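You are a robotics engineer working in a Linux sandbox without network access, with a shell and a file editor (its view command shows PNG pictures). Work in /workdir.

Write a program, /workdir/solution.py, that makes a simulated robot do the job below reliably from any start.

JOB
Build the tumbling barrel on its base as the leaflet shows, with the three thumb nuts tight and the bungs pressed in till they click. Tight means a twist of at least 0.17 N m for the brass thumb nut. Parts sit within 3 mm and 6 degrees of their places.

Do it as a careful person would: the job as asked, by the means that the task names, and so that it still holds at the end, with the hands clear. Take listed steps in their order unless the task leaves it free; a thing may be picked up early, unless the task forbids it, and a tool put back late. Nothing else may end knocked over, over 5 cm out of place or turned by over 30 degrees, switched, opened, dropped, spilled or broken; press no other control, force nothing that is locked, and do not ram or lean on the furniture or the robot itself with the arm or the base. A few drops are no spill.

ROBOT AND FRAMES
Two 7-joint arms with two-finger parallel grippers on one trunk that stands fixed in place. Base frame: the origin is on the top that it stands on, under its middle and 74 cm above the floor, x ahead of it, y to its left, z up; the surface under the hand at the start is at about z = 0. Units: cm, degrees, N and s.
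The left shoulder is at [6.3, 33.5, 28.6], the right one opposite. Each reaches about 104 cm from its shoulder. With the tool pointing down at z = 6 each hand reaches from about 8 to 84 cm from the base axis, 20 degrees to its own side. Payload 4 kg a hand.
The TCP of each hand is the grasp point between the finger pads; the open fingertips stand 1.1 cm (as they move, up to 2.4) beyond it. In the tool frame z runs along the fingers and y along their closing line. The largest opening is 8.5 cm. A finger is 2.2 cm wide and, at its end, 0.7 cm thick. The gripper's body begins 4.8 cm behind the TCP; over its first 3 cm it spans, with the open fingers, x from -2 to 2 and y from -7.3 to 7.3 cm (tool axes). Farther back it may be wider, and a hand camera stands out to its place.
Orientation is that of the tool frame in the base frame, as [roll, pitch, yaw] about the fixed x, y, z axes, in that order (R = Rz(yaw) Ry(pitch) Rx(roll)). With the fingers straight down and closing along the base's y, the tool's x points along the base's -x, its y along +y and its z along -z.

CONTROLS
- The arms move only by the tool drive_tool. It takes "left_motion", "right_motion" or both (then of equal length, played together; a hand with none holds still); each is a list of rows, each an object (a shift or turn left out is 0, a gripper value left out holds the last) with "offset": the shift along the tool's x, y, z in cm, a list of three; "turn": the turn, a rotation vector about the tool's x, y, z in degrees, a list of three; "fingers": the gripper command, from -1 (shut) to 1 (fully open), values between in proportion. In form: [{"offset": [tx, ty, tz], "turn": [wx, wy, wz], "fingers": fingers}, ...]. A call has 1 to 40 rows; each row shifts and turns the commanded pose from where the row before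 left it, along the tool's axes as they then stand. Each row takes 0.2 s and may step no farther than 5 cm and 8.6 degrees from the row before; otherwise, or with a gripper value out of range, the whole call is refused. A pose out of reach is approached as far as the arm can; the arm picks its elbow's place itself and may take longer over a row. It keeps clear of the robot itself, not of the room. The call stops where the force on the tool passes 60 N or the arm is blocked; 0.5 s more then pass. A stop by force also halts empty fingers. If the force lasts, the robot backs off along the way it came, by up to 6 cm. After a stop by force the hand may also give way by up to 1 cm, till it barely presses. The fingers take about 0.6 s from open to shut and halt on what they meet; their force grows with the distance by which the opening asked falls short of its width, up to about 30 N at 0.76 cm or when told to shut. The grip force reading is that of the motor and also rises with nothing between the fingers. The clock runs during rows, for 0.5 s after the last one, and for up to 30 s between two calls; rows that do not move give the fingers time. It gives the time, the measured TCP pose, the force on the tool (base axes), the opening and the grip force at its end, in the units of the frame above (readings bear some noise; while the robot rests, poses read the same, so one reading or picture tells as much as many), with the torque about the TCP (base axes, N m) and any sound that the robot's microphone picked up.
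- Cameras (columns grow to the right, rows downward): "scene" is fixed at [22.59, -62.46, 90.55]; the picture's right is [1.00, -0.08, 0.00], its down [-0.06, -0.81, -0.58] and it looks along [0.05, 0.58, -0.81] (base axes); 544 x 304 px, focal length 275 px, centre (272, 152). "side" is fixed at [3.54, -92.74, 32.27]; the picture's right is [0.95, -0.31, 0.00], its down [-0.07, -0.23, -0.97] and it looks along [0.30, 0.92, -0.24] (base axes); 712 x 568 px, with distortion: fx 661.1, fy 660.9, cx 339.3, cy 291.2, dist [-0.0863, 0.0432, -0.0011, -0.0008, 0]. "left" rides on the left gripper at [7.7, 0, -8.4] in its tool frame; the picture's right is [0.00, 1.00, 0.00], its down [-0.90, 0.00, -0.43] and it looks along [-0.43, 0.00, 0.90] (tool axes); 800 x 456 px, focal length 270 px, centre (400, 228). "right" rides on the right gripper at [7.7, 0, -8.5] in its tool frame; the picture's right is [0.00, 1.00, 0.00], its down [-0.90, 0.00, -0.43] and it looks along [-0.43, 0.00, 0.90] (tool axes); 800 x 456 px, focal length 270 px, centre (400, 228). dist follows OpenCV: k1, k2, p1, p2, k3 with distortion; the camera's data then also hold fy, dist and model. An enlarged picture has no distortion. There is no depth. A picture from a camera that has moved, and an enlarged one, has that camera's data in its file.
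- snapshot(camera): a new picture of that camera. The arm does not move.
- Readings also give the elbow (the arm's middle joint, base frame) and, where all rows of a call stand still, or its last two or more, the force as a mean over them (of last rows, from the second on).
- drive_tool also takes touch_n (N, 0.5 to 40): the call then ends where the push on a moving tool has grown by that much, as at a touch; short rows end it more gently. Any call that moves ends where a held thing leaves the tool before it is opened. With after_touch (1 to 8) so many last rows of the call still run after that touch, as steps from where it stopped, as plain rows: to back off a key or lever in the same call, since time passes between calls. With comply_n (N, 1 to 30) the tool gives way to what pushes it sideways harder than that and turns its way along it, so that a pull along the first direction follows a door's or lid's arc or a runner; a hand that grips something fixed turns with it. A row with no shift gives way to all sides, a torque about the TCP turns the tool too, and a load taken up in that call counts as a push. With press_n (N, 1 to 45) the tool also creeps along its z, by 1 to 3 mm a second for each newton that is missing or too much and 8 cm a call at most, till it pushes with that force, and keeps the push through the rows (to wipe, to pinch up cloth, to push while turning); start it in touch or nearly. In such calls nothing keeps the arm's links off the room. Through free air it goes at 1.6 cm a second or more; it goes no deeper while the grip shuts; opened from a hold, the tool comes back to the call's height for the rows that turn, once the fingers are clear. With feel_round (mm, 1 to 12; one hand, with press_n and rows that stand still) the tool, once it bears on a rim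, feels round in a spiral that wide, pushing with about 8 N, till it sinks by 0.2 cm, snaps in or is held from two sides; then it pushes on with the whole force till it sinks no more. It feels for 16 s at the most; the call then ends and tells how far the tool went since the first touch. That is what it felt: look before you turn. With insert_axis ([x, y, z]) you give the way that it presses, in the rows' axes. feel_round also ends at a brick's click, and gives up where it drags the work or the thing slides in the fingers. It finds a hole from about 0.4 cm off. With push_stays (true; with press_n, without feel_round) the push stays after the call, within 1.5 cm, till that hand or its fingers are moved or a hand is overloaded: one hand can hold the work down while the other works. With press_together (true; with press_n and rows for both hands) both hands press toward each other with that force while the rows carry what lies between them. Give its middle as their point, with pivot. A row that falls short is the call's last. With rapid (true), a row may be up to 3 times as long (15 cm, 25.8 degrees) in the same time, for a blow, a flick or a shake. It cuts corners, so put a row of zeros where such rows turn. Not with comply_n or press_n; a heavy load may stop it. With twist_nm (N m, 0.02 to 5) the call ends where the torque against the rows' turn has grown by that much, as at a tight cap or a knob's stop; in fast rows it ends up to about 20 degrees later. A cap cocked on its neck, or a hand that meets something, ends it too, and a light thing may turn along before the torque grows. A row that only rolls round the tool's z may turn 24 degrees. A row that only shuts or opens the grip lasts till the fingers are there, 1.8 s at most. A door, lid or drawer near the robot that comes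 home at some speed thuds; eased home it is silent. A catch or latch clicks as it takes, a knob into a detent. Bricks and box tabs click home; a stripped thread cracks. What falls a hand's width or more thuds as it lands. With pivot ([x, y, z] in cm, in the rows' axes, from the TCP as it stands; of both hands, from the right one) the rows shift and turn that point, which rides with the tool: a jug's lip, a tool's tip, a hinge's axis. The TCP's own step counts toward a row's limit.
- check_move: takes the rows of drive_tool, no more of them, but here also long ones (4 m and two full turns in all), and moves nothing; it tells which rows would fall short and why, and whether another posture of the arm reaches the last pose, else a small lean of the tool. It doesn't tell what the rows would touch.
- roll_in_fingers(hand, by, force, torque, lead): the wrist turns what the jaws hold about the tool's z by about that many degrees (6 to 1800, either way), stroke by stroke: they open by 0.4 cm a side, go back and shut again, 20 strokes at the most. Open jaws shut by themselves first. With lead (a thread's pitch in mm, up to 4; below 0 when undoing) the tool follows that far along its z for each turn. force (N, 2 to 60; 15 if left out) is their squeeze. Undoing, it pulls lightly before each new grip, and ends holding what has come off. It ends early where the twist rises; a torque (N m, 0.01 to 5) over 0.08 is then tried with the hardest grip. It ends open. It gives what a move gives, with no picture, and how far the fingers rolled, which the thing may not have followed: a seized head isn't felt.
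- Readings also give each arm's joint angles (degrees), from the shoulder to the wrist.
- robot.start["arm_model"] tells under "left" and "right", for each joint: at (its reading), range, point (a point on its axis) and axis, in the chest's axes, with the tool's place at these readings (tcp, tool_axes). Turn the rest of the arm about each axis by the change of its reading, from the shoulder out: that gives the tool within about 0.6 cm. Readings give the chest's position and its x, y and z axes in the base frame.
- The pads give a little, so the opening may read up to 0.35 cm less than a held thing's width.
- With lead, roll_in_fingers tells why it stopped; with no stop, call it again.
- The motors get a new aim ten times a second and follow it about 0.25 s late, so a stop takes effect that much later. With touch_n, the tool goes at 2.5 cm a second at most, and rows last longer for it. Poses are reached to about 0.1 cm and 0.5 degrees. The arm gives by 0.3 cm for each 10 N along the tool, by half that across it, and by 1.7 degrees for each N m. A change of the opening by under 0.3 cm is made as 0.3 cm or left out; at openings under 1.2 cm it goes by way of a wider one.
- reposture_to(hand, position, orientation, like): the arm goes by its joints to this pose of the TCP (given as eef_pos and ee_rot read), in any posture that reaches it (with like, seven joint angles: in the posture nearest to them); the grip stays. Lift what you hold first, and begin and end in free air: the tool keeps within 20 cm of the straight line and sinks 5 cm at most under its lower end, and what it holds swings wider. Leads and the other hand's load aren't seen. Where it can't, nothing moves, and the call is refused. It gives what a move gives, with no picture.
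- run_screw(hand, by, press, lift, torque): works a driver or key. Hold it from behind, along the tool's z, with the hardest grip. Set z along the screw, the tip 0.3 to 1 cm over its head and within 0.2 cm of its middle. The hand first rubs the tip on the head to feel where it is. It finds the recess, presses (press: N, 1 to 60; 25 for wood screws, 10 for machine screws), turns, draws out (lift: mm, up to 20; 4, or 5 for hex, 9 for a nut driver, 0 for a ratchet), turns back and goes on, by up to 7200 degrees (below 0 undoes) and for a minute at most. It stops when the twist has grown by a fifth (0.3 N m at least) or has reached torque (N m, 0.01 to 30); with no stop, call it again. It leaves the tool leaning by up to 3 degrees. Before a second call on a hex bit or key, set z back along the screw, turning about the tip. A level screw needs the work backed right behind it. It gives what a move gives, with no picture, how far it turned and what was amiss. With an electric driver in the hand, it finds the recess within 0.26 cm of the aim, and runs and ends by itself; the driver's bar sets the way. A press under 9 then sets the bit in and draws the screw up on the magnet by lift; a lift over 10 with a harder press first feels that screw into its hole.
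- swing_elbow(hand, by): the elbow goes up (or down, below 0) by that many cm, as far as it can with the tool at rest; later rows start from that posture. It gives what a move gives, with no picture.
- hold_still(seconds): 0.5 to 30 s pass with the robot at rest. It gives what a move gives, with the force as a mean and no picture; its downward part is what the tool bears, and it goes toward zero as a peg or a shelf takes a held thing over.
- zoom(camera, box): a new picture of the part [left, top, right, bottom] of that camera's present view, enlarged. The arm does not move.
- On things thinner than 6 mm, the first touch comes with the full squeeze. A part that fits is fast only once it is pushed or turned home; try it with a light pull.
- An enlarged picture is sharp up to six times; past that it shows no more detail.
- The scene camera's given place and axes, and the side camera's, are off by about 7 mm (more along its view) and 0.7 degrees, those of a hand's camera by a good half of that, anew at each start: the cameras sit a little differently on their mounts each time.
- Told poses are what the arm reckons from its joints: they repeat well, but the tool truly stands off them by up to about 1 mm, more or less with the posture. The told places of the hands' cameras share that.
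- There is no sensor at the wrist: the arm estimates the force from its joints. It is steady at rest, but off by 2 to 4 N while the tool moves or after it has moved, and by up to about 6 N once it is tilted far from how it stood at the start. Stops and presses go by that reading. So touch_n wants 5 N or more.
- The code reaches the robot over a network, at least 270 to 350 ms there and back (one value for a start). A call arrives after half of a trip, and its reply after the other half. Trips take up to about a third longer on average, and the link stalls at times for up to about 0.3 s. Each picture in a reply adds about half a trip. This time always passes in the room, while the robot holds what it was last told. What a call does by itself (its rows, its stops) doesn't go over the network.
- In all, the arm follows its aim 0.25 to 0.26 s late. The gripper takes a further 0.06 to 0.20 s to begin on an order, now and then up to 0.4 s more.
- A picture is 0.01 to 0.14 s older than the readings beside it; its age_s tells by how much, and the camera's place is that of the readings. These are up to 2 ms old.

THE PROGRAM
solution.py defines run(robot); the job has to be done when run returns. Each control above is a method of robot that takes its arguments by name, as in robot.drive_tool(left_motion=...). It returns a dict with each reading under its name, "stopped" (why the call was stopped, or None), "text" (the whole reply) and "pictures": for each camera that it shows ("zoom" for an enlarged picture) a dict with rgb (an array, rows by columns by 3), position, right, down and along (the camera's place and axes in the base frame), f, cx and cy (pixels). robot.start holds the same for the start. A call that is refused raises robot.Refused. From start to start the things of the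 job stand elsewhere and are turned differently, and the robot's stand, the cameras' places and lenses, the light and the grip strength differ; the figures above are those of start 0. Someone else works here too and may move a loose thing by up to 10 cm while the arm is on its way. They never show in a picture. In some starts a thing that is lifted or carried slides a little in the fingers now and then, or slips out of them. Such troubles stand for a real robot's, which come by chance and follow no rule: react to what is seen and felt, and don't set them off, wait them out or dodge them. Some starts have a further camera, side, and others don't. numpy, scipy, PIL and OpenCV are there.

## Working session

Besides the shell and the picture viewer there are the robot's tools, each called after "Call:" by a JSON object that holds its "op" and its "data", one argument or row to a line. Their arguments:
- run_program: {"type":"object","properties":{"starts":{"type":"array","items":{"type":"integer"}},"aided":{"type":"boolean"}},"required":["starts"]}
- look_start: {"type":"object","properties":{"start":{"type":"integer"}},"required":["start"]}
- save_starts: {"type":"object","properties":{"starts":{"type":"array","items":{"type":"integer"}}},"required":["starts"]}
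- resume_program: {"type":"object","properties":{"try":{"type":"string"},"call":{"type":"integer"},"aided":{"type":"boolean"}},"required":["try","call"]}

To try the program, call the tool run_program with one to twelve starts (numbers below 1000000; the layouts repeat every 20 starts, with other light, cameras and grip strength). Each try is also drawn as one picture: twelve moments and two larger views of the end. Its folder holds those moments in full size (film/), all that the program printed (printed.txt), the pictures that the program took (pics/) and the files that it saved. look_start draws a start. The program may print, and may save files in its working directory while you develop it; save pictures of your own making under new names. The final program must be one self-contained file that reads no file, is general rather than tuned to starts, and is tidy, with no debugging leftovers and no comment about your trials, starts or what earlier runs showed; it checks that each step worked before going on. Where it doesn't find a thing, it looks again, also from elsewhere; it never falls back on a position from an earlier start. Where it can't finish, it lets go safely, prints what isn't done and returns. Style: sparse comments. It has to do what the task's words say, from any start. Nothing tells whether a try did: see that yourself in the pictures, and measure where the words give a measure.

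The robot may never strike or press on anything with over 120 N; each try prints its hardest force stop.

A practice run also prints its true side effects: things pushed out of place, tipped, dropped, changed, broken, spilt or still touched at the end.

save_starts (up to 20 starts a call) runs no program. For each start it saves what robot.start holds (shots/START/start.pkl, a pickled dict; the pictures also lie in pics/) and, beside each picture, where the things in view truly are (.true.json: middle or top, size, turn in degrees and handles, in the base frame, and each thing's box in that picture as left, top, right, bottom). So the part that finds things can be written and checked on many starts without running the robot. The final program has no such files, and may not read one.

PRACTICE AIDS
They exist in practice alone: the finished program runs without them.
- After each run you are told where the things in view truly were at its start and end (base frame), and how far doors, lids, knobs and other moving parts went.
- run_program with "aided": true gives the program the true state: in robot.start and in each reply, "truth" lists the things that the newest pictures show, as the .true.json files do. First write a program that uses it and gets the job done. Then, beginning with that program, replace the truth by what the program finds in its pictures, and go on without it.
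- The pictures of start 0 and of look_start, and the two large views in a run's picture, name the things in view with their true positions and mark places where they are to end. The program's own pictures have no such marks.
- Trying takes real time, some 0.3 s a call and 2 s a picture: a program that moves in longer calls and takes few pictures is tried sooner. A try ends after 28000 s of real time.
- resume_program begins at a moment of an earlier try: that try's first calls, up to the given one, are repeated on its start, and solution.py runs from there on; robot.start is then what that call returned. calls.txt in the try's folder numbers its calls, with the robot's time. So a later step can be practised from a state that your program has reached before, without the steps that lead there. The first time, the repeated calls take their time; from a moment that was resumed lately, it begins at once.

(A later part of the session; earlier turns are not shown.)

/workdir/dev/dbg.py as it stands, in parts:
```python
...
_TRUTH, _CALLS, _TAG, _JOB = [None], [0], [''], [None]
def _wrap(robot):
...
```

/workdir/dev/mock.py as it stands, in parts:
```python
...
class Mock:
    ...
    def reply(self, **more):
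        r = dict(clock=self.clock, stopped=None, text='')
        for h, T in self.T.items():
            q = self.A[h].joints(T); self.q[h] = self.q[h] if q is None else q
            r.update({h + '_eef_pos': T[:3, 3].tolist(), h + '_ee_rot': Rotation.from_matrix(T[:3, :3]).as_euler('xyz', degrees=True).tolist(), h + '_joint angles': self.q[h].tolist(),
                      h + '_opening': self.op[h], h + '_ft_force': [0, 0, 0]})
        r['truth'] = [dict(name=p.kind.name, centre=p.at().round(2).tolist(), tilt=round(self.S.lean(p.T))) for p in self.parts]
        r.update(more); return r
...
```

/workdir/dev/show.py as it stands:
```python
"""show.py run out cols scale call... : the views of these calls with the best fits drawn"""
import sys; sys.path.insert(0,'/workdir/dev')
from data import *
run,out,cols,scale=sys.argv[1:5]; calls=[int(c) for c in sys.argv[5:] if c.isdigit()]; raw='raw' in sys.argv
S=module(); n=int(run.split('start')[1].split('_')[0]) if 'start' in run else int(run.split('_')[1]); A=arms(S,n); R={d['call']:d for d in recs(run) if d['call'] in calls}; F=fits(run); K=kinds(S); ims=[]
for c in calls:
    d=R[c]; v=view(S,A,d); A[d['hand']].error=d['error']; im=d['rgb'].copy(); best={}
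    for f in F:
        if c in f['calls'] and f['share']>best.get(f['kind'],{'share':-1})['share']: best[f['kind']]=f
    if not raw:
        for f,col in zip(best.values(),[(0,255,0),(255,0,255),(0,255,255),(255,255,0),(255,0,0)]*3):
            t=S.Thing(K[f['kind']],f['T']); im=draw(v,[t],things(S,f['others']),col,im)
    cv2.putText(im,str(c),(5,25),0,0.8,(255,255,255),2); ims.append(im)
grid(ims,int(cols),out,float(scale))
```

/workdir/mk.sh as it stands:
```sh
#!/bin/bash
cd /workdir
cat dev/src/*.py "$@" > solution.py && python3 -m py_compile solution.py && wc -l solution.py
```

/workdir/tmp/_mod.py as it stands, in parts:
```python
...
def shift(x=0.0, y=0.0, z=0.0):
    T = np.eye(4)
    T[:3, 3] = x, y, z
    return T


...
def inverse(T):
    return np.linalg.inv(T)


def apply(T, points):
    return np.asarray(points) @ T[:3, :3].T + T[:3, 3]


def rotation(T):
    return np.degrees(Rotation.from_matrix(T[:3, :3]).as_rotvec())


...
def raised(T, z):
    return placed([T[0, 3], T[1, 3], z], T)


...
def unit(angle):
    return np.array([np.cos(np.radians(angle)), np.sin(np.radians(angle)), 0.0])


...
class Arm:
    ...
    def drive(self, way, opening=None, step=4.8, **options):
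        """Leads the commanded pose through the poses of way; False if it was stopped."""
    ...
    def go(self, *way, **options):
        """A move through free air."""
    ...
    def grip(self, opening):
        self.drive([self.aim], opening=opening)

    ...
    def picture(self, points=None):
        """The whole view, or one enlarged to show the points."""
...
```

View /workdir/tmp/a.png

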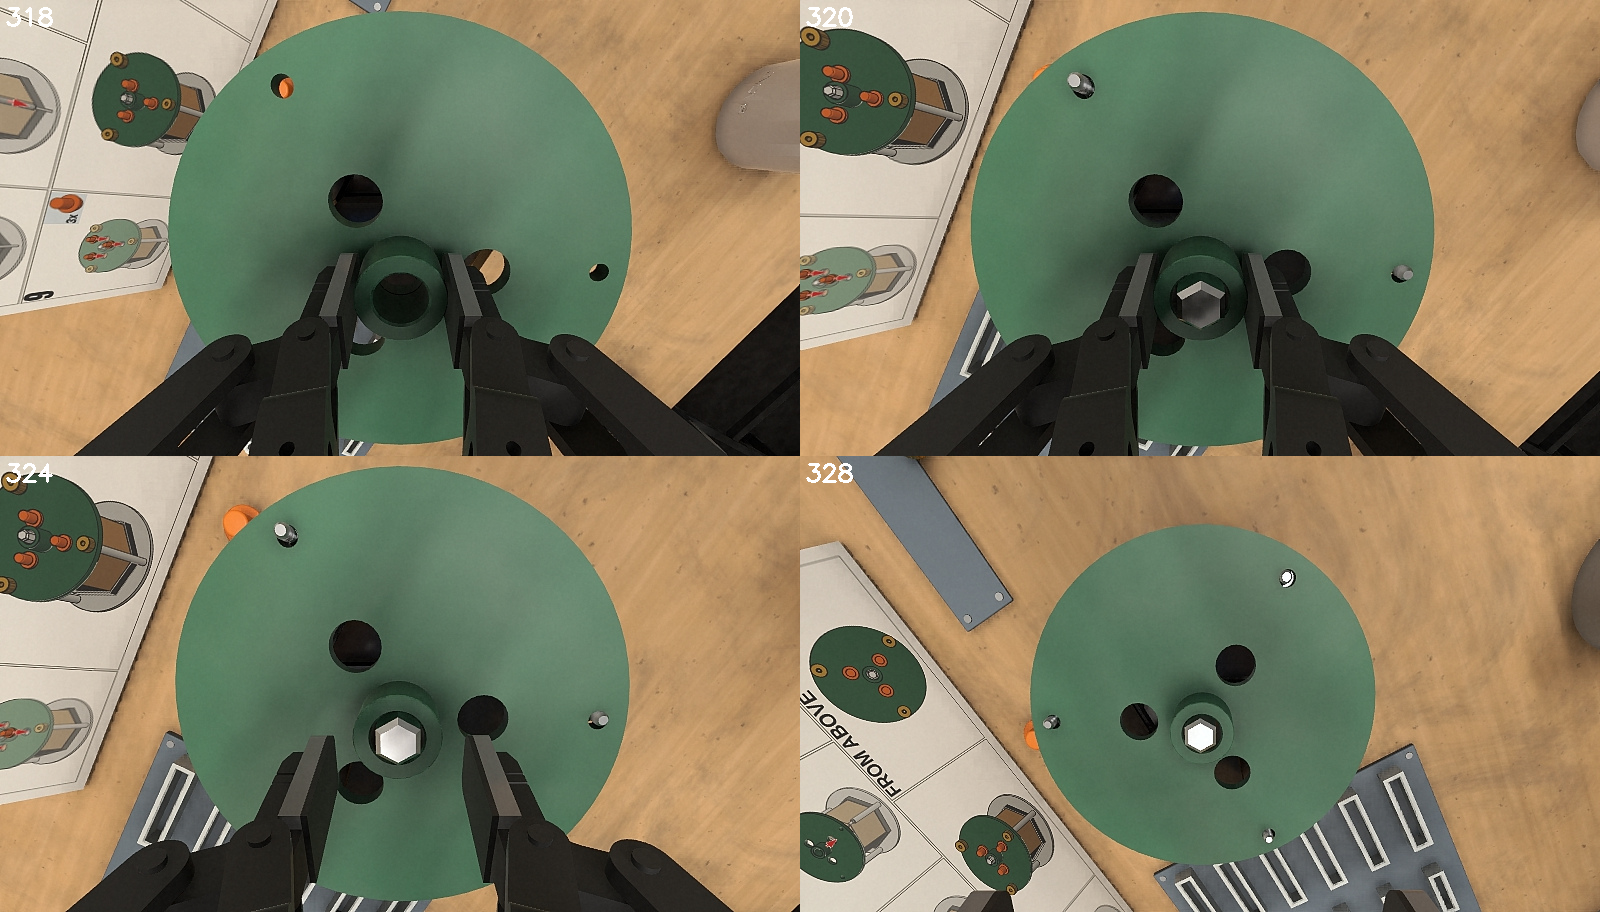

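```bash
cd /workdir && grep -v '^  #' runs/024_start59/log.txt | cut -c1-210 | grep -B22 -A3 'vane does not go in' | head -60;  grep -v '^  #' runs/024_start59/log.txt | cut -c1-210 | grep -B8 -A8 'take Setback the plate has moved'; cut -c1-330 runs/024_start59/log.txt | grep -B14 -A30 'screw_on Setback'
```

```text
    best [100] watch base 0.64 [0.64 0.64] [36.46 -9.99 -0.01] yaw 0.1 lean 0.0 moved [ 0.   -0.01 -0.01] 
  watch off [0.2  0.16 1.53] rot [-0.19 -0.2   0.13]
    best [102] watch vane 0.71 [0.71 0.63 0.73] [39.55 -8.24  2.82] yaw -149.7 lean 1.1 moved [0.1  0.04 0.03] ERR [0.46 0.26 0.22] tilt 2
    best [102] watch base 0.63 [0.63 0.63] [ 36.47 -10.    -0.01] yaw 0.1 lean 0.0 moved [ 0.01 -0.01 -0.01] 
  watch off [0.28 0.14 2.02] rot [ 0.09 -1.05  0.17]
> slide_in [2.81 1.62 0.8 ] yaw -150.0 lean 0.0  [39.49 -8.25  0.8 ] yaw -149.9 lean 0.0 cpu 25
    best [104] watch vane 0.73 [0.73 0.65 0.75] [39.49 -8.3   2.33] yaw -149.9 lean 0.5 moved [-0.11 -0.05 -0.03] ERR [0.43 0.18 0.23] tilt 3
    best [104] watch base 0.65 [0.65 0.65] [ 36.47 -10.    -0.  ] yaw 0.1 lean 0.0 moved [-0.  0. -0.] 
  watch off [0.22 0.07 1.53] rot [ 0.17  0.43 -0.05]
    best [105] watch vane 0.76 [0.76 0.76 0.66] [39.46 -8.31  2.31] yaw -149.9 lean 0.5 moved [-0.03 -0.02 -0.01] ERR [0.4  0.17 0.21] tilt 3
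    best [105] watch base 0.65 [0.65 0.65] [ 36.47 -10.    -0.01] yaw 0.1 lean 0.0 moved [-0.   -0.   -0.01] 
  watch off [0.19 0.06 1.51] rot [ 0.15  0.49 -0.05]
    best [107] watch vane 0.64 [0.64 0.57 0.6 ] [39.48 -8.14  2.69] yaw -149.5 lean 0.6 moved [0.11 0.07 0.03] ERR [0.53 0.23 0.19] tilt 2
    best [107] watch base 0.64 [0.64 0.64] [36.49 -9.99 -0.01] yaw 0.2 lean 0.0 moved [ 0.02  0.01 -0.01] 
  watch off [0.19 0.22 1.89] rot [ 0.33 -0.51  0.26]
> slide_in [2.81 1.62 0.8 ] yaw -150.0 lean 0.0  [39.07 -8.49  0.8 ] yaw -149.8 lean 0.0 cpu 26
    best [109] watch vane 0.59 [0.59 0.51 0.58] [39.41 -8.33  2.41] yaw -149.8 lean 1.1 moved [0.04 0.03 0.02] ERR [0.44 0.22 0.21] tilt 1
    best [109] watch base 0.64 [0.64 0.63] [36.46 -9.99 -0.01] yaw 0.2 lean 0.0 moved [-0.03 -0.   -0.01] 
  watch off [0.15 0.04 1.61] rot [ 0.66 -0.92  0.06]
    best [110] watch vane 0.75 [0.75 0.75 0.76] [39.5  -8.28  2.39] yaw -149.8 lean 1.7 moved [ 0.09  0.05 -0.01] ERR [0.48 0.24 0.19] tilt 1
    best [110] watch base 0.63 [0.63 0.62] [36.46 -9.99 -0.01] yaw 0.2 lean 0.0 moved [ 0.   -0.   -0.01] 
  watch off [0.24 0.09 1.59] rot [ 0.99 -1.41  0.07]
!!! insert Setback the vane does not go in
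> insert [2.81 1.62 0.8 ] yaw 30.0 lean 0.0 cpu 27
    best [115] watch vane 0.74 [0.55 0.54 0.74] [39.3  -8.31 18.84] yaw -149.6 lean 1.9 moved [-0.73 -0.36 -0.38] ERR [-0.07 -0.01 -0.27] tilt 2
    best [115] watch base 0.56 [0.56 0.56] [ 36.45 -10.03  -0.01] yaw 0.1 lean 0.0 moved [-0.01 -0.03 -0.01] 
    best [361] check base 0.63 [0.63 0.63] [ 36.4  -10.02  -0.01] yaw 0.2 lean 0.0 moved [-0.05  0.02 -0.01] 
    fit [361] check tube 0.86 [ 43.85 -14.32   0.79] yaw 60.2 lean 0.6 moved [ 0.08 -0.07 -0.01] ERR [-0.01 -0.05 -0.01] tilt 0
===== mount plate [ 0.  0. 10.] yaw 0.0 lean 0.0 cpu 68
> examine plate [ 24.42 -34.45   0.  ] yaw 0.0 lean 0.0 cpu 68
    best [365, 368] examine plate 0.59 [0.55 0.59 0.33 0.31 0.31 0.34] [ 23.53 -34.84  -0.  ] yaw 15.2 lean 0.2 moved [ 0.04  0.33 -0.  ] ERR [-0.06  0.07 -0.  ] tilt 0
  -> examine True cpu 71
> take plate [ 23.53 -34.84  -0.  ] yaw 15.2 lean 0.2 left [0.   0.24 4.22] yaw -90.0 lean 170.0  cpu 71
    fit [371] take plate 0.07 [ 23.17 -34.83   0.  ] yaw 15.3 lean 0.2 moved [-0.37  0.    0.  ] 
!!! take Setback the plate has moved
> examine plate [ 23.53 -34.84  -0.  ] yaw 15.2 lean 0.2 cpu 71
    best [375, 377] examine plate 0.63 [0.35 0.63 0.35 0.34 0.35 0.35] [ 30.11 -34.81  -0.02] yaw 17.8 lean 0.1 moved [-1.13  0.57 -0.02] ERR [-0.09  0.09 -0.02] tilt 0
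  -> examine True cpu 73
> take plate [ 30.11 -34.81  -0.02] yaw 17.8 lean 0.1 left [-0.23  0.4   4.24] yaw -60.0 lean 160.0  cpu 74
    fit [380] take plate 0.64 [ 30.13 -34.87   0.  ] yaw 17.0 lean 0.3 moved [ 0.02 -0.06  0.03] ERR [-0.07  0.03  0.  ] tilt 0
    fit [382] take plate 0.63 [ 30.15 -34.88   0.  ] yaw 16.9 lean 0.4 moved [ 0.02 -0.01  0.  ] ERR [-0.04  0.02  0.  ] tilt 0
> insert [ 0.  0. 10.] yaw 0.0 lean 0.0 cpu 74
    best [386] watch plate 0.61 [0.61 0.61 0.61] [ 36.33 -10.    18.5 ] yaw 0.3 lean 0.2 moved [-0.01  0.01 -0.02] ERR [ 0.04 -0.11  0.  ] tilt 0
    fit [432] watch rod 0.00 [36.58 -1.35  0.  ] yaw 74.3 lean 0.0 moved [0. 0. 0.] 
  watch off [-0.1  -0.23  1.42] rot [-0.43 -0.13  0.57]
> screw_on [ 0.   8.5 11.6] yaw 75.0 lean 0.0  [36.58 -1.35 11.6 ] yaw 74.3 lean 0.0 cpu 89
  #433 862 r drive 4 {'touch_n': 6} [36.57 -1.23 15.17] [-179.7   -0.1  119.4] F [-0.7 -2.7  1.6] op 2.48 q [ 26  31 -29 100  18  54  57] ['stopped in row 4 (right hand): the force on the tool changed by as much as was asked; the commanded pose now l']
  #434 887 r roll_ 0 {'by': 300, 'force': 15, 'torque': 0.25, 'lead': 1.0} [36.48 -1.21 14.92] [-179.7    0.2    9.4] F [-0.2 -1.4  0.3] op 0.0 q [ 58  28  17 102 -11  51 -26] ['heard: thud', 'fingers rolled: 290.0', 'strokes: 2', 'stopped: the grip shut on nothing']
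  #435 891 r drive 16  [36.56 -1.38 14.85] [179.9   0.2 119. ] F [-1.5 -1.8 -0.2] op 0.0 q [ 38  29 -11 101   7  51  66] 
  #436 894 r roll_ 0 {'by': 900, 'force': 15, 'torque': 0.25, 'lead': 1.0} [36.56 -1.37 14.86] [179.9   0.2 118.9] F [-1.6 -1.7 -0.2] op 0.0 q [ 38  29 -11 101   7  51  66] ['fingers rolled: 0.0', 'strokes: 0', 'stopped: the jaws are shut, and hold nothing']
  #437 895 r drive 2  [36.58 -1.38 14.87] [-180.    -0.3  119.4] F [-1.3 -2.4  0. ] op 0.0 q [ 38  29 -12 101   7  51  67] 
  #438 898 r roll_ 0 {'by': 900, 'force': 15, 'torque': 0.25, 'lead': 1.0} [36.57 -1.38 14.86] [-180.    -0.3  119.4] F [-1.4 -2.4 -0.1] op 0.0 q [ 38  29 -12 101   7  51  67] ['fingers rolled: 0.0', 'strokes: 0', 'stopped: the jaws are shut, and hold nothing']
  #439 899 r drive 2  [36.62 -1.29 14.85] [179.9   0.2 118.8] F [-0.8 -1.7  0.5] op 0.0 q [ 38  29 -11 101   7  51  66] 
  #440 901 r roll_ 0 {'by': 900, 'force': 15, 'torque': 0.25, 'lead': 1.0} [36.62 -1.29 14.86] [179.9   0.2 118.9] F [-0.6 -1.6  0.5] op 0.0 q [ 38  29 -11 101   7  51  66] ['fingers rolled: 0.0', 'strokes: 0', 'stopped: the jaws are shut, and hold nothing']
  #441 903 r drive 2  [36.61 -1.34 14.88] [-180.    -0.2  118.9] F [ 0.8 -2.1  1.2] op 0.0 q [ 38  29 -11 101   7  51  67] 
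  #442 905 r roll_ 0 {'by': 900, 'force': 15, 'torque': 0.25, 'lead': 1.0} [36.59 -1.33 14.84] [-179.9   -0.3  118.9] F [-0.4 -1.4  1.1] op 0.0 q [ 38  29 -12 101   7  51  67] ['fingers rolled: 0.0', 'strokes: 0', 'stopped: the jaws are shut, and hold nothing']
  #443 907 r drive 2  [36.57 -1.32 14.83] [179.9   0.2 119.4] F [-0.3 -1.3  0.6] op 0.0 q [ 38  29 -11 101   7  51  67] 
!!! screw_on Setback the nut does not get tight
!!! insert Setback the nut does not get tight
  #444 908 r drive 2  [36.54 -1.38 16.9 ] [179.9   0.2 119.4] F [-0.7 -0.6 -0.9] op 0.0 q [ 38  27 -12 100   7  54  67] 
  #445 909 r drive 1  [36.6  -1.4  21.11] [179.8   0.2 119.3] F [ 0.5 -1.5  0.2] op 0.0 q [ 37  24 -13  96   6  61  68] 
> examine nut [ 40.6  -49.31   0.  ] yaw 0.0 lean 0.0 cpu 89
  #446 916 r drive 29  [ 40.75 -49.41   9.9 ] [-180.    -0.2  -89.9] F [-0.4  0.5  1.4] op 8.53 q [  5  32  43 117 -32  43 -33] 
  #447 918 r drive 1  [ 40.56 -49.33   9.74] [180.   -0.2 -89.8] F [-0.1  0.2 -0.5] op 8.53 q [  5  32  42 117 -32  43 -32] 
  #449 923 r drive 18  [ 40.55 -49.3    9.74] [179.7   0.1  30.1] F [ 0.7 -1.1  2.2] op 8.53 q [-19  27   9 116  -6  37  62] 
    best [448, 450] examine nut 0.75 [0.75 0.38 0.58 0.5  0.54 0.49 0.56 0.57] [ 40.98 -49.55  -0.12] yaw 0.0 lean 0.0 moved [ 0.06  0.11 -0.72] 
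  -> examine True cpu 93
> take nut [ 40.98 -49.55  -0.12] yaw 168.6 lean 0.0 right [-0.   -0.    2.93] yaw 165.0 lean 180.0  cpu 93
  #452 931 r drive 10  [ 40.96 -49.51   6.27] [-179.9    0.1  -26.4] F [ 1.3 -2.3  1.7] op 3.97 q [-10  33  22 117 -22  34  20] 
    fit [453] take nut 0.70 [ 40.96 -49.55  -0.12] yaw 168.6 lean 0.0 moved [-0.02  0.01  0.  ] 
  #454 935 r drive 8 {'touch_n': 10} [ 40.94 -49.57   2.81] [-180.    -0.2  -26.4] F [-0.5 -0.5  0.3] op 3.97 q [-12  38  18 119 -25  27  23] 
    fit [455] take nut 0.77 [ 40.99 -49.58  -0.11] yaw 168.6 lean 0.0 moved [ 0.02 -0.03  0.01] 
  #456 937 r drive 1  [ 40.93 -49.57   2.82] [-180.    -0.2  -26.4] F [-0.2 -0.6  0.4] op 2.48 q [-12  38  18 119 -25  27  23] 
  #457 939 r drive 4  [ 40.88 -49.57   5.31] [-180.    -0.2  -26.3] F [-0.3 -2.1 -1.3] op 2.48 q [-11  34  21 118 -22  31  21] 
> insert [ 0.   8.5 11.6] yaw 90.0 lean 0.0 cpu 93
  #458 945 r drive 23  [36.49 -1.34 19.18] [-179.8   -0.2  119.5] F [-0.6  0.  -1. ] op 2.48 q [ 35  25 -15  97   7  58  67] 
    best [459] watch nut 0.77 [0.77 0.79 0.79] [36.48 -1.35 16.32] yaw -45.6 lean 0.2 moved [ 0.01 -0.02  0.01] 
    best [459] watch plate 0.66 [0.66 0.66] [36.47 -9.89 10.04] yaw -0.7 lean 0.0 moved [-0.01 -0.04 -0.  ] ERR [-0.03  0.01  0.04] tilt 0
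    fit [459] watch rod 0.54 [36.49 -1.52 -0.  ] yaw -45.7 lean 0.0 moved [-0.09 -0.13 -0.  ] 
  watch off [-0.    0.17  4.72] rot [-0.22  0.07  0.11]
  #460 949 r drive 8 {'touch_n': 10} [36.52 -1.57 15.94] [179.8  -0.3 119.4] F [ 0.7 -1.2 -0.8] op 2.48 q [ 36  28 -14 101   8  52  66] 
    best [461] watch nut 0.76 [0.76 0.77 0.79] [36.56 -1.54 13.06] yaw -45.6 lean 0.3 moved [ 0.   -0.01  0.  ] 
    best [461] watch plate 0.76 [0.76 0.75] [36.51 -9.86 10.04] yaw -0.8 lean 0.0 moved [0.04 0.03 0.  ] ERR [0.01 0.04 0.04] tilt 0
    fit [461] watch rod 0.00 [36.63 -1.37  0.  ] yaw -45.8 lean 0.0 moved [0. 0. 0.] 
  watch off [-0.07 -0.17  1.46] rot [ 0.04 -0.27  0.19]
> screw_on [ 0.   8.5 11.6] yaw -45.0 lean 0.0  [36.63 -1.37 11.6 ] yaw -45.8 lean 0.0 cpu 95
  #462 952 r drive 4 {'touch_n': 6} [36.58 -1.28 15.23] [-179.9   -0.2  119.1] F [-1.2 -0.3  0.8] op 2.48 q [ 36  29 -14 101   8  52  66] ['stopped in row 4 (right hand): the force on the tool changed by as much as was asked; the commanded pose now l']
  #463 974 r roll_ 0 {'by': 300, 'force': 15, 'torque': 0.25, 'lead': 1.0} [36.57 -1.4  15.  ] [-179.7    0.3   -1. ] F [-0.1 -1.8 -0.3] op 3.73 q [ 59  28  20 102 -12  52 -35] ['fingers rolled: 300.0', 'strokes: 3']
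```

```bash
cd /workdir && cut -c1-230 runs/024_start60/log.txt | awk '/slipped out/,0' | grep -v '^  #.* drive [0-9]*  ' | head -70
```

```text
!!! insert Setback it slipped out of the fingers
> search stave [[37.32 17.39  4.  ]] cpu 28
    best [158, 160, 162, 164] search stave 0.67 [0.66 0.67 0.66 0.64 0.52 0.34 0.15 0.21] [47.33 17.93  2.61] yaw 91.3 lean 89.8 moved [-0.07 -0.06  0.11] ERR [0.04 0.12 0.03] tilt 90
> examine stave [47.33 17.93  2.61] yaw 91.3 lean 89.8 cpu 33
    best [166, 168] examine stave 0.64 [0.64 0.64] [47.32 17.98  2.55] yaw 91.4 lean 90.5 moved [-0.02  0.04 -0.06] ERR [ 0.02  0.16 -0.09] tilt 90
  -> examine True cpu 34
> restage stave [37.32 17.74  2.46] yaw -88.6 lean 89.5  cpu 34
> take stave [37.32 17.74  2.46] yaw -88.6 lean 89.5 right [ 0.02 -1.89  2.97] yaw -90.0 lean 75.0   cpu 37
    fit [171] take stave 0.53 [37.42 17.76  2.48] yaw -88.6 lean 89.5 moved [0.1  0.03 0.01] ERR [ 0.12  0.18 -0.08] tilt 90
  #172 355 r drive 8 {'touch_n': 10} [40.46 17.85  4.35] [178.8 -15.7   1.5] F [0.9 0.5 2.2] op 7.8 q [ 67  52   8  78  11  44 -69] 
    fit [173] take stave 0.59 [37.37 17.77  2.49] yaw -88.9 lean 89.3 moved [-0.05  0.01  0.01] ERR [ 0.07  0.17 -0.05] tilt 90
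  #174 357 r drive 2 {'touch_n': 10} [40.34 17.88  4.5 ] [178.9 -15.7   1.5] F [ 1.  -0.1  1.4] op 7.8 q [ 67  52   8  78  11  44 -69] 
    fit [175] take stave 0.61 [37.37 17.8   2.49] yaw -88.9 lean 89.2 moved [-0.01  0.03  0.  ] ERR [ 0.07  0.2  -0.04] tilt 90
!!! take Setback the grip failed
!!! restage Setback the grip failed
> examine stave [37.37 17.8   2.49] yaw -88.9 lean 89.2 cpu 38
    best [181, 183] examine stave 0.58 [0.37 0.58] [37.29 19.01  2.53] yaw -88.2 lean 89.7 moved [-0.08  1.21  0.03] ERR [-0.01  0.07 -0.05] tilt 90
  -> examine True cpu 39
> restage stave [37.29 19.01  2.53] yaw -88.2 lean 89.7  cpu 39
> take stave [37.29 19.01  2.53] yaw -88.2 lean 89.7 right [ 0.02 -1.71  2.96] yaw -90.0 lean 75.0   cpu 43
    fit [186] take stave 0.62 [37.4  19.03  2.56] yaw -88.4 lean 89.6 moved [0.1  0.01 0.03] ERR [ 0.09  0.07 -0.  ] tilt 90
  #187 387 r drive 9 {'touch_n': 10} [40.29 19.19  4.34] [178.5 -15.5   2. ] F [0.5 0.1 3.1] op 7.84 q [ 68  54  10  74   9  46 -67] 
    fit [188] take stave 0.60 [37.4  19.08  2.57] yaw -88.5 lean 89.5 moved [0.   0.06 0.01] ERR [0.1  0.11 0.02] tilt 90
!!! take Setback the grip failed
!!! restage Setback the grip failed
> examine stave [37.4  19.08  2.57] yaw -88.5 lean 89.5 cpu 43
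    best [194, 196] examine stave 0.66 [0.66 0.66] [37.34 19.31  2.45] yaw -89.6 lean 89.5 moved [-0.06  0.23 -0.12] ERR [-0.06  0.15 -0.11] tilt 90
  -> examine True cpu 44
> restage stave [37.34 19.31  2.45] yaw -89.6 lean 89.5  cpu 44
> take stave [37.34 19.31  2.45] yaw -89.6 lean 89.5 right [ 0.02 -1.89  2.97] yaw -90.0 lean 75.0   cpu 49
    fit [199] take stave 0.54 [37.47 19.35  2.48] yaw -89.7 lean 89.4 moved [0.13 0.04 0.03] ERR [ 0.07  0.18 -0.07] tilt 90
  #200 416 r drive 8 {'touch_n': 10} [40.46 19.38  4.38] [178.9 -15.7   0.8] F [0.3 1.7 1.4] op 7.8 q [ 70  54  13  74   5  46 -66] 
    fit [201] take stave 0.59 [37.4  19.36  2.5 ] yaw -89.8 lean 89.3 moved [-0.07  0.    0.02] ERR [-0.    0.17 -0.04] tilt 90
  #202 418 r drive 2 {'touch_n': 10} [40.35 19.4   4.44] [178.9 -15.7   0.3] F [-1.1  1.   1.2] op 7.8 q [ 70  54  13  74   5  47 -66] 
    fit [203] take stave 0.61 [37.4  19.33  2.51] yaw -89.9 lean 89.2 moved [-0.   -0.02  0.01] ERR [-0.    0.15 -0.02] tilt 90
!!! take Setback the grip failed
!!! restage Setback the grip failed
> examine stave [37.4  19.33  2.51] yaw -89.9 lean 89.2 cpu 50
    best [209, 211] examine stave 0.67 [0.33 0.67] [37.53 17.82  3.11] yaw -88.9 lean 96.9 moved [ 0.13 -1.51  0.6 ] ERR [-0.01  0.11  0.01] tilt 98
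  -> examine True cpu 50
> restage stave [47.46 18.    1.91] yaw 91.1 lean 83.1  cpu 50
> take stave [47.46 18.    1.91] yaw 91.1 lean 83.1 right [-0.02 -1.63  9.  ] yaw -90.0 lean 105.0   cpu 52
    fit [214] take stave 0.60 [47.47 18.01  1.9 ] yaw 90.7 lean 83.2 moved [ 0.01  0.01 -0.01] ERR [ 0.    0.16 -0.01] tilt 98
  #215 443 r drive 9 {'touch_n': 10} [38.76 17.96  4.59] [178.7  -7.7   0.8] F [-0.2  0.1  0.6] op 7.84 q [ 65  53   8  73   1  51 -60] 
    fit [216] take stave 0.62 [47.49 17.98  1.91] yaw 90.6 lean 83.1 moved [ 0.02 -0.03  0.01] ERR [0.03 0.13 0.  ] tilt 98
!!! take Setback the grip failed
!!! restage Setback the grip failed
> examine stave [47.49 17.98  1.91] yaw 90.6 lean 83.1 cpu 52
    best [222, 224] examine stave 0.35 [0.35 0.38] [47.39 18.74  2.08] yaw 93.2 lean 84.0 moved [-0.1   0.76  0.17] ERR [-0.18  2.5   0.  ] tilt 93
    best [222, 224, 226] examine stave 0.41 [0.32 0.41] [47.58 16.96  2.17] yaw 95.5 lean 86.3 moved [ 0.09 -1.02  0.26] ERR [ 0.01  0.56 -0.11] tilt 93
    best [222, 224, 226, 228] examine stave 0.39 [0.29 0.39] [47.61 16.9   2.27] yaw 94.9 lean 86.4 moved [ 0.12 -1.08  0.36] ERR [ 0.03  0.54 -0.02] tilt 93
  -> examine False cpu 55
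> search stave [[42.53 17.93  2.5 ]] cpu 55
    best [230, 232, 234, 237] search stave 0.68 [0.68 0.68 0.68 0.56 0.51 0.38 0.15 0.17] [47.56 16.5   2.31] yaw 94.3 lean 87.9 moved [-0.02  0.03 -0.01] ERR [-0.03  0.12 -0.11] tilt 93
> examine stave [47.56 16.5   2.31] yaw 94.3 lean 87.9 cpu 59
    best [239, 241] examine stave 0.62 [0.62 0.61] [47.54 16.51  2.29] yaw 94.4 lean 88.0 moved [-0.01  0.02 -0.02] ERR [-0.04  0.13 -0.14] tilt 93
  -> examine True cpu 60
> restage stave [47.54 16.51  2.29] yaw 94.4 lean 88.0  cpu 60
> take stave [47.54 16.51  2.29] yaw 94.4 lean 88.0 right [-0.   -0.6   3.68] yaw -90.0 lean 135.0   cpu 63
    fit [244] take stave 0.42 [47.56 16.56  2.29] yaw 94.2 lean 88.0 moved [0.02 0.05 0.  ] ERR [-0.02  0.2  -0.14] tilt 93
!!! take Setback the stave has moved
!!! restage Setback the stave has moved
> examine stave [47.54 16.51  2.29] yaw 94.4 lean 88.0 cpu 64
    best [248, 250] examine stave 0.63 [0.63 0.63] [47.52 16.52  2.33] yaw 94.4 lean 88.1 moved [-0.02  0.01  0.04] ERR [-0.06  0.14 -0.11] tilt 93
  -> examine True cpu 65
> restage stave [47.52 16.52  2.33] yaw 94.4 lean 88.1  cpu 65
> take stave [47.52 16.52  2.33] yaw 94.4 lean 88.1 right [-0.   -0.6   3.68] yaw -90.0 lean 135.0   cpu 67
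    fit [253] take stave 0.45 [47.54 16.54  2.33] yaw 94.1 lean 88.1 moved [0.02 0.02 0.  ] ERR [-0.05  0.18 -0.11] tilt 93
  #254 546 r drive 10 {'touch_n': 10} [43.99 16.22  6.44] [179.9 -42.5   3.9] F [0.7 0.  1.9] op 7.76 q [ 94  57  41  95  18  20 -87] ['stopped in row 5 (right hand): the force on the tool changed by as much as was asked; the comm
    fit [255] take stave 0.40 [47.57 16.48  2.33] yaw 93.5 lean 88.1 moved [ 0.03 -0.06  0.  ] ERR [-0.02  0.17 -0.1 ] tilt 93
```

```bash
cd /workdir && cut -c1-210 runs/024_start59/log.txt | awk '/mount vane/,0' | head -36 | grep -v 'watch base'; python3 dev/show.py 024_start59 a.png 2 1 66 70 72 74 430 432
```

```text
===== mount vane [2.81 1.62 0.8 ] yaw 30.0 lean 0.0 cpu 12
> take vane [35.49 17.48  0.57] yaw 90.0 lean 0.1 left [-0.   -0.    8.43] yaw 180.0 lean 180.0  cpu 13
  #61 142 l drive 10  [35.47 17.56 15.32] [179.9  -0.1 -90. ] F [-0.7 -0.9 -0.3] op 2.0 q [ 34  16   8 121  -3  44  66] 
    fit [62] take vane 0.77 [35.48 17.39  0.57] yaw 89.9 lean 0.1 moved [-0.01 -0.09 -0.  ] ERR [-0.03 -0.11 -0.03] tilt 0
  #63 146 l drive 14 {'touch_n': 10} [35.41 17.31  9.01] [179.9   0.  -90. ] F [-0.2 -1.1  1.3] op 2.0 q [ 32  24   6 125  -5  31  67] 
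    fit [64] take vane 0.71 [35.47 17.41  0.57] yaw 89.9 lean 0.2 moved [-0.    0.02 -0.  ] ERR [-0.04 -0.09 -0.03] tilt 0
  #65 149 l drive 1  [35.43 17.3   9.04] [179.9   0.  -90.1] F [-0.1 -1.2  1.3] op 0.49 q [ 32  24   6 125  -5  31  67] 
  #66 151 l drive 4  [35.47 17.25 11.54] [179.9   0.  -90.1] F [-0.2 -0.2 -1.2] op 0.49 q [ 33  21   6 123  -4  36  66] 
> insert [2.81 1.62 0.8 ] yaw 30.0 lean 0.0 cpu 13
  #67 156 l drive 21  [39.92 -7.95 27.51] [-179.8    0.    29.8] F [-0.4  0.3  0.3] op 0.49 q [ 63  33  23  69 -12  81 -71] 
    best [68] watch vane 0.63 [0.56 0.63 0.66] [39.8  -7.98 18.88] yaw -150.3 lean 0.4 moved [-0.09 -0.07 -0.12] ERR [-0.02 -0.   -0.22] tilt 0
  watch off [ 0.53  0.4  18.08] rot [ 0.33 -0.23 -0.38]
  #69 164 l drive 29 {'touch_n': 10} [40.12 -7.99 13.8 ] [180.    0.5  30.5] F [-0.6 -0.7  0.9] op 0.49 q [ 62  40  22  83 -16  60 -68] 
    best [70] watch vane 0.72 [0.61 0.61 0.72] [40.4  -7.85  5.49] yaw -149.3 lean 1.5 moved [0.45 0.26 0.26] ERR [0.3  0.17 0.08] tilt 1
  watch off [1.13 0.51 4.69] rot [ 1.02 -1.12  0.6 ]
  #71 168 l drive 9 {'touch_n': 10} [39.14 -8.41 11.05] [179.7   1.8  30.1] F [0.7 0.4 0.3] op 0.49 q [ 62  42  20  86 -18  56 -66] 
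    best [72] watch vane 0.65 [0.65 0.67 0.69] [39.18 -8.49  2.69] yaw -149.7 lean 0.2 moved [-0.12 -0.07 -0.05] ERR [ 0.19  0.13 -0.01] tilt 2
  watch off [-0.11 -0.13  1.89] rot [-0.17  0.16  0.18]
> slide_in [2.81 1.62 0.8 ] yaw -150.0 lean 0.0  [39.28 -8.36  0.8 ] yaw -149.9 lean 0.0 cpu 16
  #73 172 l drive 6 {'touch_n': 10} [39.14 -8.28 10.57] [179.5   1.8  29.5] F [-0.9  0.  -0.4] op 0.49 q [ 62  42  20  86 -18  55 -66] ['stopped in row 6 (left hand): the force on the tool changed by as much as
    best [74] watch vane 0.71 [0.71 0.72 0.73] [39.35 -8.33  2.2 ] yaw -150.3 lean 0.2 moved [0.11 0.05 0.03] ERR [0.23 0.17 0.1 ] tilt 2
  watch off [0.06 0.03 1.4 ] rot [-0.01 -0.21 -0.37]
    best [75] watch vane 0.65 [0.65 0.68 0.71] [39.46 -8.27  2.25] yaw -150.2 lean 0.6 moved [0.11 0.07 0.05] ERR [0.3  0.22 0.15] tilt 2
  watch off [0.17 0.09 1.45] rot [ 0.16 -0.61 -0.38]
  #76 175 l drive 3 {'touch_n': 10} [39.18 -8.34 11.07] [179.9   2.3  30.1] F [1.2 1.  0.1] op 0.49 q [ 61  42  20  85 -18  57 -66] 
    best [77] watch vane 0.63 [0.63 0.6  0.7 ] [39.53 -8.19  2.84] yaw -149.8 lean 0.8 moved [0.17 0.08 0.07] ERR [0.48 0.26 0.14] tilt 2
  watch off [0.24 0.15 2.04] rot [ 0.54 -0.65  0.05]
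> slide_in [2.81 1.62 0.8 ] yaw -150.0 lean 0.0  [39.29 -8.34  0.8 ] yaw -149.9 lean 0.0 cpu 17
  #78 178 l drive 6 {'touch_n': 10} [39.2  -8.33 10.55] [179.6   2.4  30.1] F [ 0.7 -0.6  1.7] op 0.49 q [ 61  42  19  86 -19  55 -66] ['stopped in row 5 (left hand): the force on the tool changed by as much as
    best [79] watch vane 0.76 [0.76 0.76 0.76] [39.48 -8.29  2.27] yaw -149.8 lean 0.2 moved [-0.09 -0.03 -0.01] ERR [0.36 0.21 0.17] tilt 3Traceback (most recent call last):
  File "/workdir/dev/show.py", line 7, in <module>
    d=R[c]; v=view(S,A,d); A[d['hand']].error=d['error']; im=d['rgb'].copy(); best={}
      ~^^^
KeyError: 66
```

View /workdir/tmp/a.png

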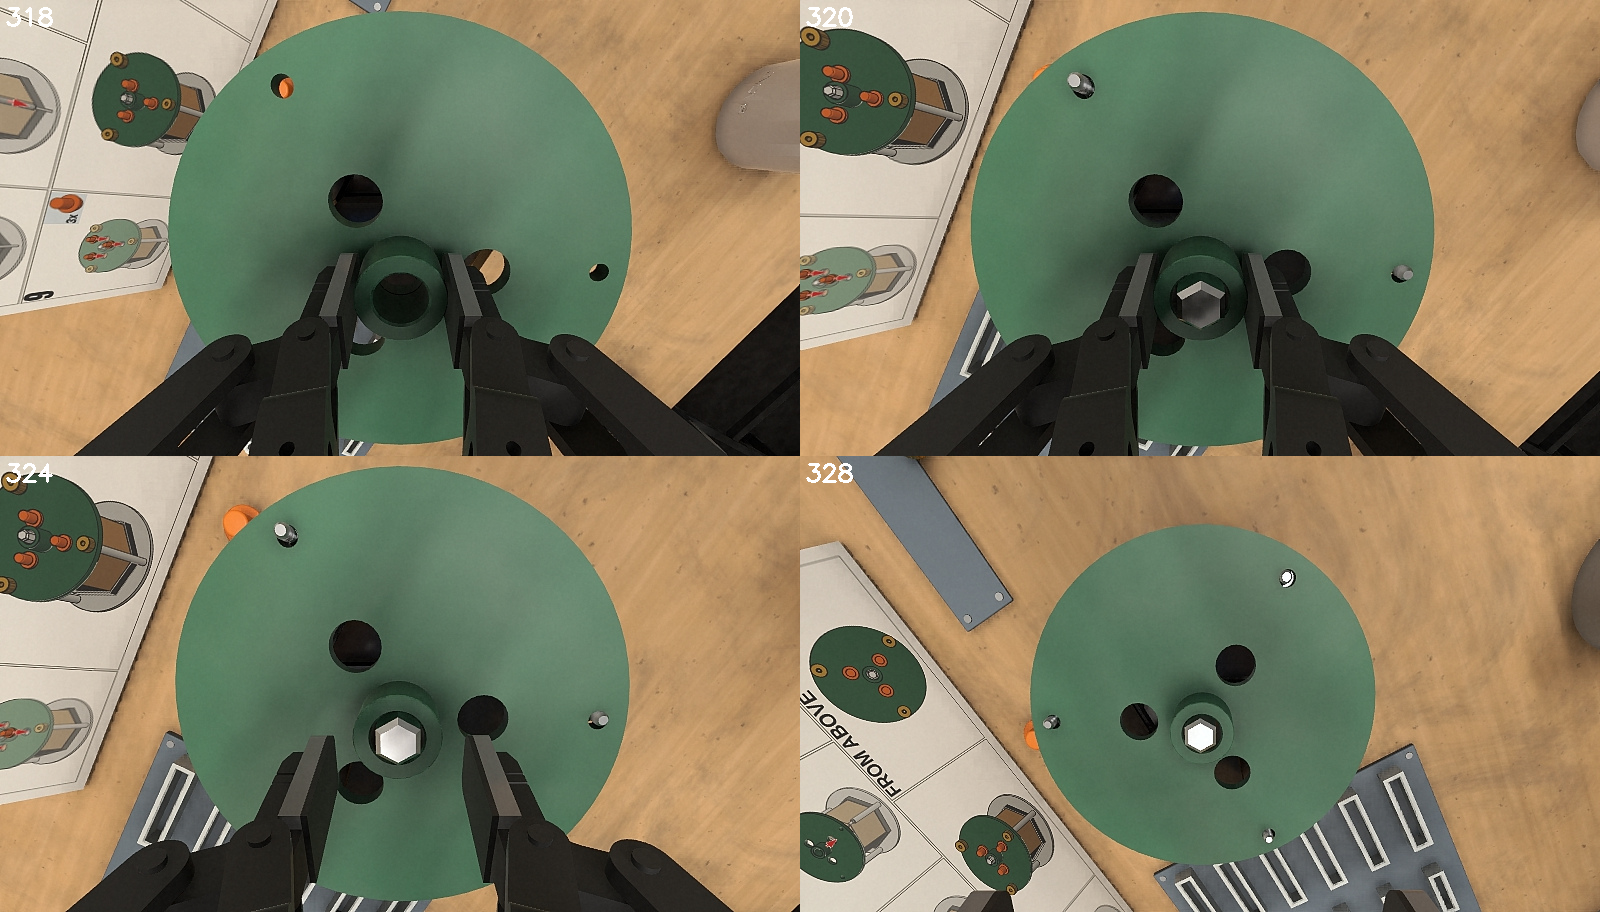

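```bash
cd /workdir && cut -c1-210 runs/024_start59/log.txt | awk '/mount nut/,0' | head -26; python3 dev/show.py 024_start59 a.png 2 0.8 426 430 432 461
```

```text
===== mount nut [ 0.   8.5 11.6] yaw 90.0 lean 0.0 cpu 82
> examine nut [ 58.01 -34.09   0.  ] yaw 0.0 lean 0.0 cpu 82
  #417 818 l drive 25  [31.4  69.09 35.64] [179.9   0.2  54.8] F [ 0.7 -0.1 -1.3] op 4.16 q [-31  19  36  77 -11  88  11] 
  #418 822 r drive 15  [ 57.92 -34.09   9.76] [179.9   0.2 -90. ] F [ 0.  -1.3 -0.1] op 8.53 q [ 13  42  24  89 -20  53 -73] 
  #420 829 r drive 26  [ 57.94 -34.1    9.78] [-179.9    0.    90.1] F [-0.3 -0.5  0.4] op 8.53 q [-16  44 -25  87  21  54  75] 
    best [419, 421] examine nut 0.74 [0.74 0.39 0.77 0.75 0.71 0.7  0.71 0.73] [ 57.96 -33.99  -0.15] yaw -0.0 lean 0.0 moved [-0.15 -0.03 -0.3 ] 
  -> examine True cpu 87
> take nut [ 57.96 -33.99  -0.15] yaw -137.3 lean 0.0 right [-0.    0.    2.93] yaw 45.0 lean 180.0  cpu 87
  #423 841 r drive 26  [ 57.91 -33.98   6.38] [179.8   0.  -92.1] F [ 1.2 -2.2 -0.4] op 3.97 q [ 12  45  22  90 -21  49 -74] 
    fit [424] take nut 0.73 [ 57.99 -34.    -0.15] yaw -137.2 lean 0.0 moved [ 0.03 -0.01  0.  ] 
  #425 844 r drive 8 {'touch_n': 10} [ 57.91 -34.07   2.71] [179.8   0.  -92. ] F [-1.1 -1.5  2. ] op 3.97 q [ 11  49  21  91 -23  45 -72] 
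    fit [426] take nut 0.64 [ 57.95 -33.96  -0.15] yaw -137.2 lean 0.0 moved [-0.04  0.04  0.  ] 
  #427 846 r drive 1  [ 57.92 -34.06   2.73] [-179.9   -0.2  -92.4] F [-1.3 -1.4  2.2] op 2.48 q [ 12  48  21  92 -23  44 -73] 
  #428 848 r drive 4  [ 57.92 -34.08   5.29] [-180.    -0.2  -92.4] F [ 0.  -0.9 -1.3] op 2.48 q [ 12  46  22  91 -22  48 -74] 
> insert [ 0.   8.5 11.6] yaw 90.0 lean 0.0 cpu 88
  #429 856 r drive 32  [36.28 -1.51 19.31] [179.9  -0.7 120.1] F [-0.6 -0.3 -1.2] op 2.48 q [ 24  27 -31  98  15  59  60] 
    best [430] watch nut 0.71 [0.71 0.74 0.78] [36.32 -1.56 16.38] yaw 74.9 lean 0.7 moved [-0.   -0.01  0.  ] 
    best [430] watch plate 0.60 [0.6  0.62] [36.49 -9.85 10.04] yaw -0.2 lean 0.4 moved [ 0.03  0.13 -0.  ] ERR [-0.01  0.04  0.04] tilt 0
    fit [430] watch rod 0.57 [36.52 -1.5  -0.  ] yaw 74.8 lean 0.0 moved [-0.   -0.15 -0.  ] 
  watch off [-0.2  -0.05  4.78] rot [0.67 0.28 0.17]
  #431 859 r drive 8 {'touch_n': 10} [36.45 -1.47 15.94] [-179.8    0.4  119.9] F [ 0.2 -2.8  0.4] op 2.48 q [ 26  30 -29 100  18  55  57] 
    best [432] watch nut 0.69 [0.69 0.71 0.77] [36.48 -1.57 13.02] yaw 74.9 lean 0.4 moved [-0. -0.  0.] 
    best [432] watch plate 0.73 [0.73 0.75] [36.48 -9.85 10.04] yaw -0.7 lean 0.0 moved [-0.01  0.01  0.  ] ERR [-0.02  0.05  0.04] tilt 0
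    fit [432] watch rod 0.00 [36.58 -1.35  0.  ] yaw 74.3 lean 0.0 moved [0. 0. 0.] 
  watch off [-0.1  -0.23  1.42] rot [-0.43 -0.13  0.57]
> screw_on [ 0.   8.5 11.6] yaw 75.0 lean 0.0  [36.58 -1.35 11.6 ] yaw 74.3 lean 0.0 cpu 89
```

View /workdir/tmp/a.png

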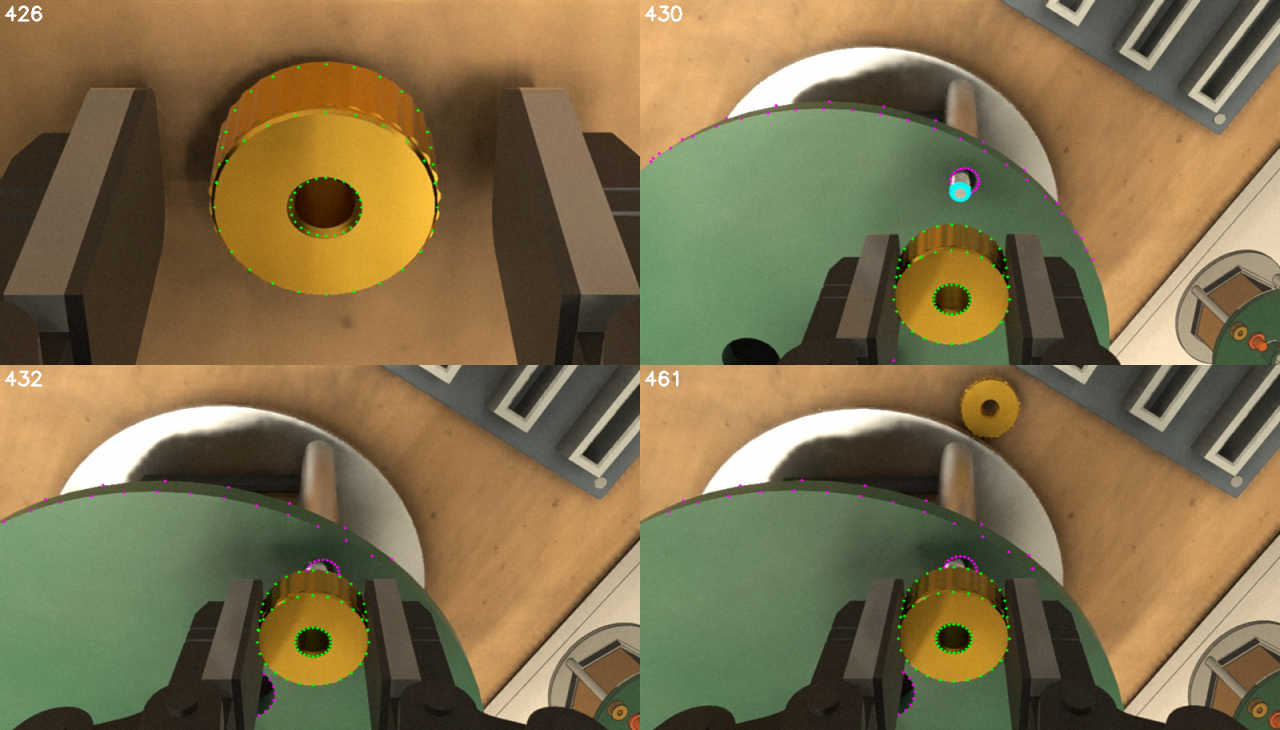

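```bash
cd /workdir && grep -E '^  #(17[0-9]|18[5-9]|19[0-2]|21[3-9]) ' runs/024_start60/log.txt | cut -c1-200; python3 dev/show.py 024_start60 a.png 2 0.8 166 175 216 244
cat > dev/x6.py <<'E'

def run(robot):
    _wrap(robot)
    arm = Arm(robot, 'left' if robot.start['left_opening'] < 3.6 else 'right')
    def show(tag):
        print(tag, arm.T[:3, 3], rotation(inverse(P) @ arm.T), arm.reply[arm.name + '_ft_force'], arm.reply.get('heard'), arm.reply['stopped'], [(t['centre'], t['tilt']) for t in (_TRUTH[0] or []) if 'plate' in t['name']])
    P = arm.aim
    show('start')
    for r in (0.1, 0.2, 0.3):
        C = arm.aim
        arm.drive([shift(*(r * unit(a))) @ C for a in range(0, 720, 45)] + [C], press_n=12)
        arm.aim = raised(C, arm.T[2, 3])
        arm.picture(apply(arm.T, [[10, 10, 3], [-10, -10, 3]])); show('circle %.1f' % r)
    arm.grip(4.2); arm.go(shift(z=3) @ arm.aim); arm.picture(); show('end')
E
./mk.sh dev/dbg.py dev/x6.py
```

```text
  #170 352 r drive 4  [40.21 17.82  7.87] [179.3 -15.4   1.5] F [ 1.1 -1.   0.9] op 7.8 q [ 67  49   8  77  11  48 -68] 
  #172 355 r drive 8 {'touch_n': 10} [40.46 17.85  4.35] [178.8 -15.7   1.5] F [0.9 0.5 2.2] op 7.8 q [ 67  52   8  78  11  44 -69] 
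  #174 357 r drive 2 {'touch_n': 10} [40.34 17.88  4.5 ] [178.9 -15.7   1.5] F [ 1.  -0.1  1.4] op 7.8 q [ 67  52   8  78  11  44 -69] 
  #176 359 r drive 1  [40.38 18.    4.99] [179.5 -15.9   1.4] F [-0.4  0.9  8.2] op 5.88 q [ 67  52   8  78  11  44 -69] 
  #177 361 r drive 1  [40.38 18.    4.98] [179.4 -15.9   1.5] F [0.1 0.3 1.3] op 7.84 q [ 67  52   8  78  11  44 -69] 
  #178 363 r drive 3  [40.35 17.83  6.46] [179.4 -15.9   1.5] F [-0.2  0.8  0.8] op 7.84 q [ 67  50   8  78  11  45 -68] 
  #179 365 r drive 4  [40.35 17.84 20.99] [179.4 -15.4   1.5] F [-1.2 -0.1  1.6] op 7.84 q [ 66  40   7  68  10  65 -63] 
  #185 383 r drive 4  [40.28 19.17  7.86] [178.9 -15.2   1.9] F [0.  1.1 2.1] op 7.84 q [ 68  51   9  74   9  50 -66] 
  #187 387 r drive 9 {'touch_n': 10} [40.29 19.19  4.34] [178.5 -15.5   2. ] F [0.5 0.1 3.1] op 7.84 q [ 68  54  10  74   9  46 -67] 
  #189 389 r drive 1  [40.38 19.35  4.94] [178.7 -15.6   2. ] F [-1.4 -0.6  6.9] op 5.96 q [ 68  53  10  74   9  47 -67] 
  #190 392 r drive 1  [40.34 19.51  5.28] [179.  -15.7   2. ] F [0.3 0.9 1.2] op 7.8 q [ 69  53  10  74   9  47 -67] 
  #191 394 r drive 3  [40.28 19.13  6.34] [178.6 -15.6   2.2] F [0.2 0.8 1. ] op 7.8 q [ 69  52  10  74   9  48 -67] 
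  #192 396 r drive 4  [40.3  19.18 21.  ] [178.5 -15.6   2.2] F [0.3 0.5 1.4] op 7.8 q [ 68  43   9  64   9  68 -63] 
  #213 440 r drive 14  [38.8  17.82  8.57] [179.2  -8.4   1.2] F [1.3 0.6 0.4] op 7.84 q [ 65  49   8  73   2  54 -60] 
  #215 443 r drive 9 {'touch_n': 10} [38.76 17.96  4.59] [178.7  -7.7   0.8] F [-0.2  0.1  0.6] op 7.84 q [ 65  53   8  73   1  51 -60] 
  #217 446 r drive 1  [38.78 18.05  4.96] [179.   -7.8   0.9] F [0.6 1.2 5.6] op 5.84 q [ 65  53   8  74   1  51 -60] 
  #218 448 r drive 1  [38.76 18.02  4.96] [179.   -7.8   0.9] F [-0.2 -0.2  2. ] op 7.76 q [ 65  53   8  74   1  51 -60] 
  #219 449 r drive 3  [38.73 17.97  6.64] [179.   -7.8   0.9] F [0.2 0.3 1.7] op 7.76 q [ 65  51   8  73   1  53 -60] 
1434 solution.py
```

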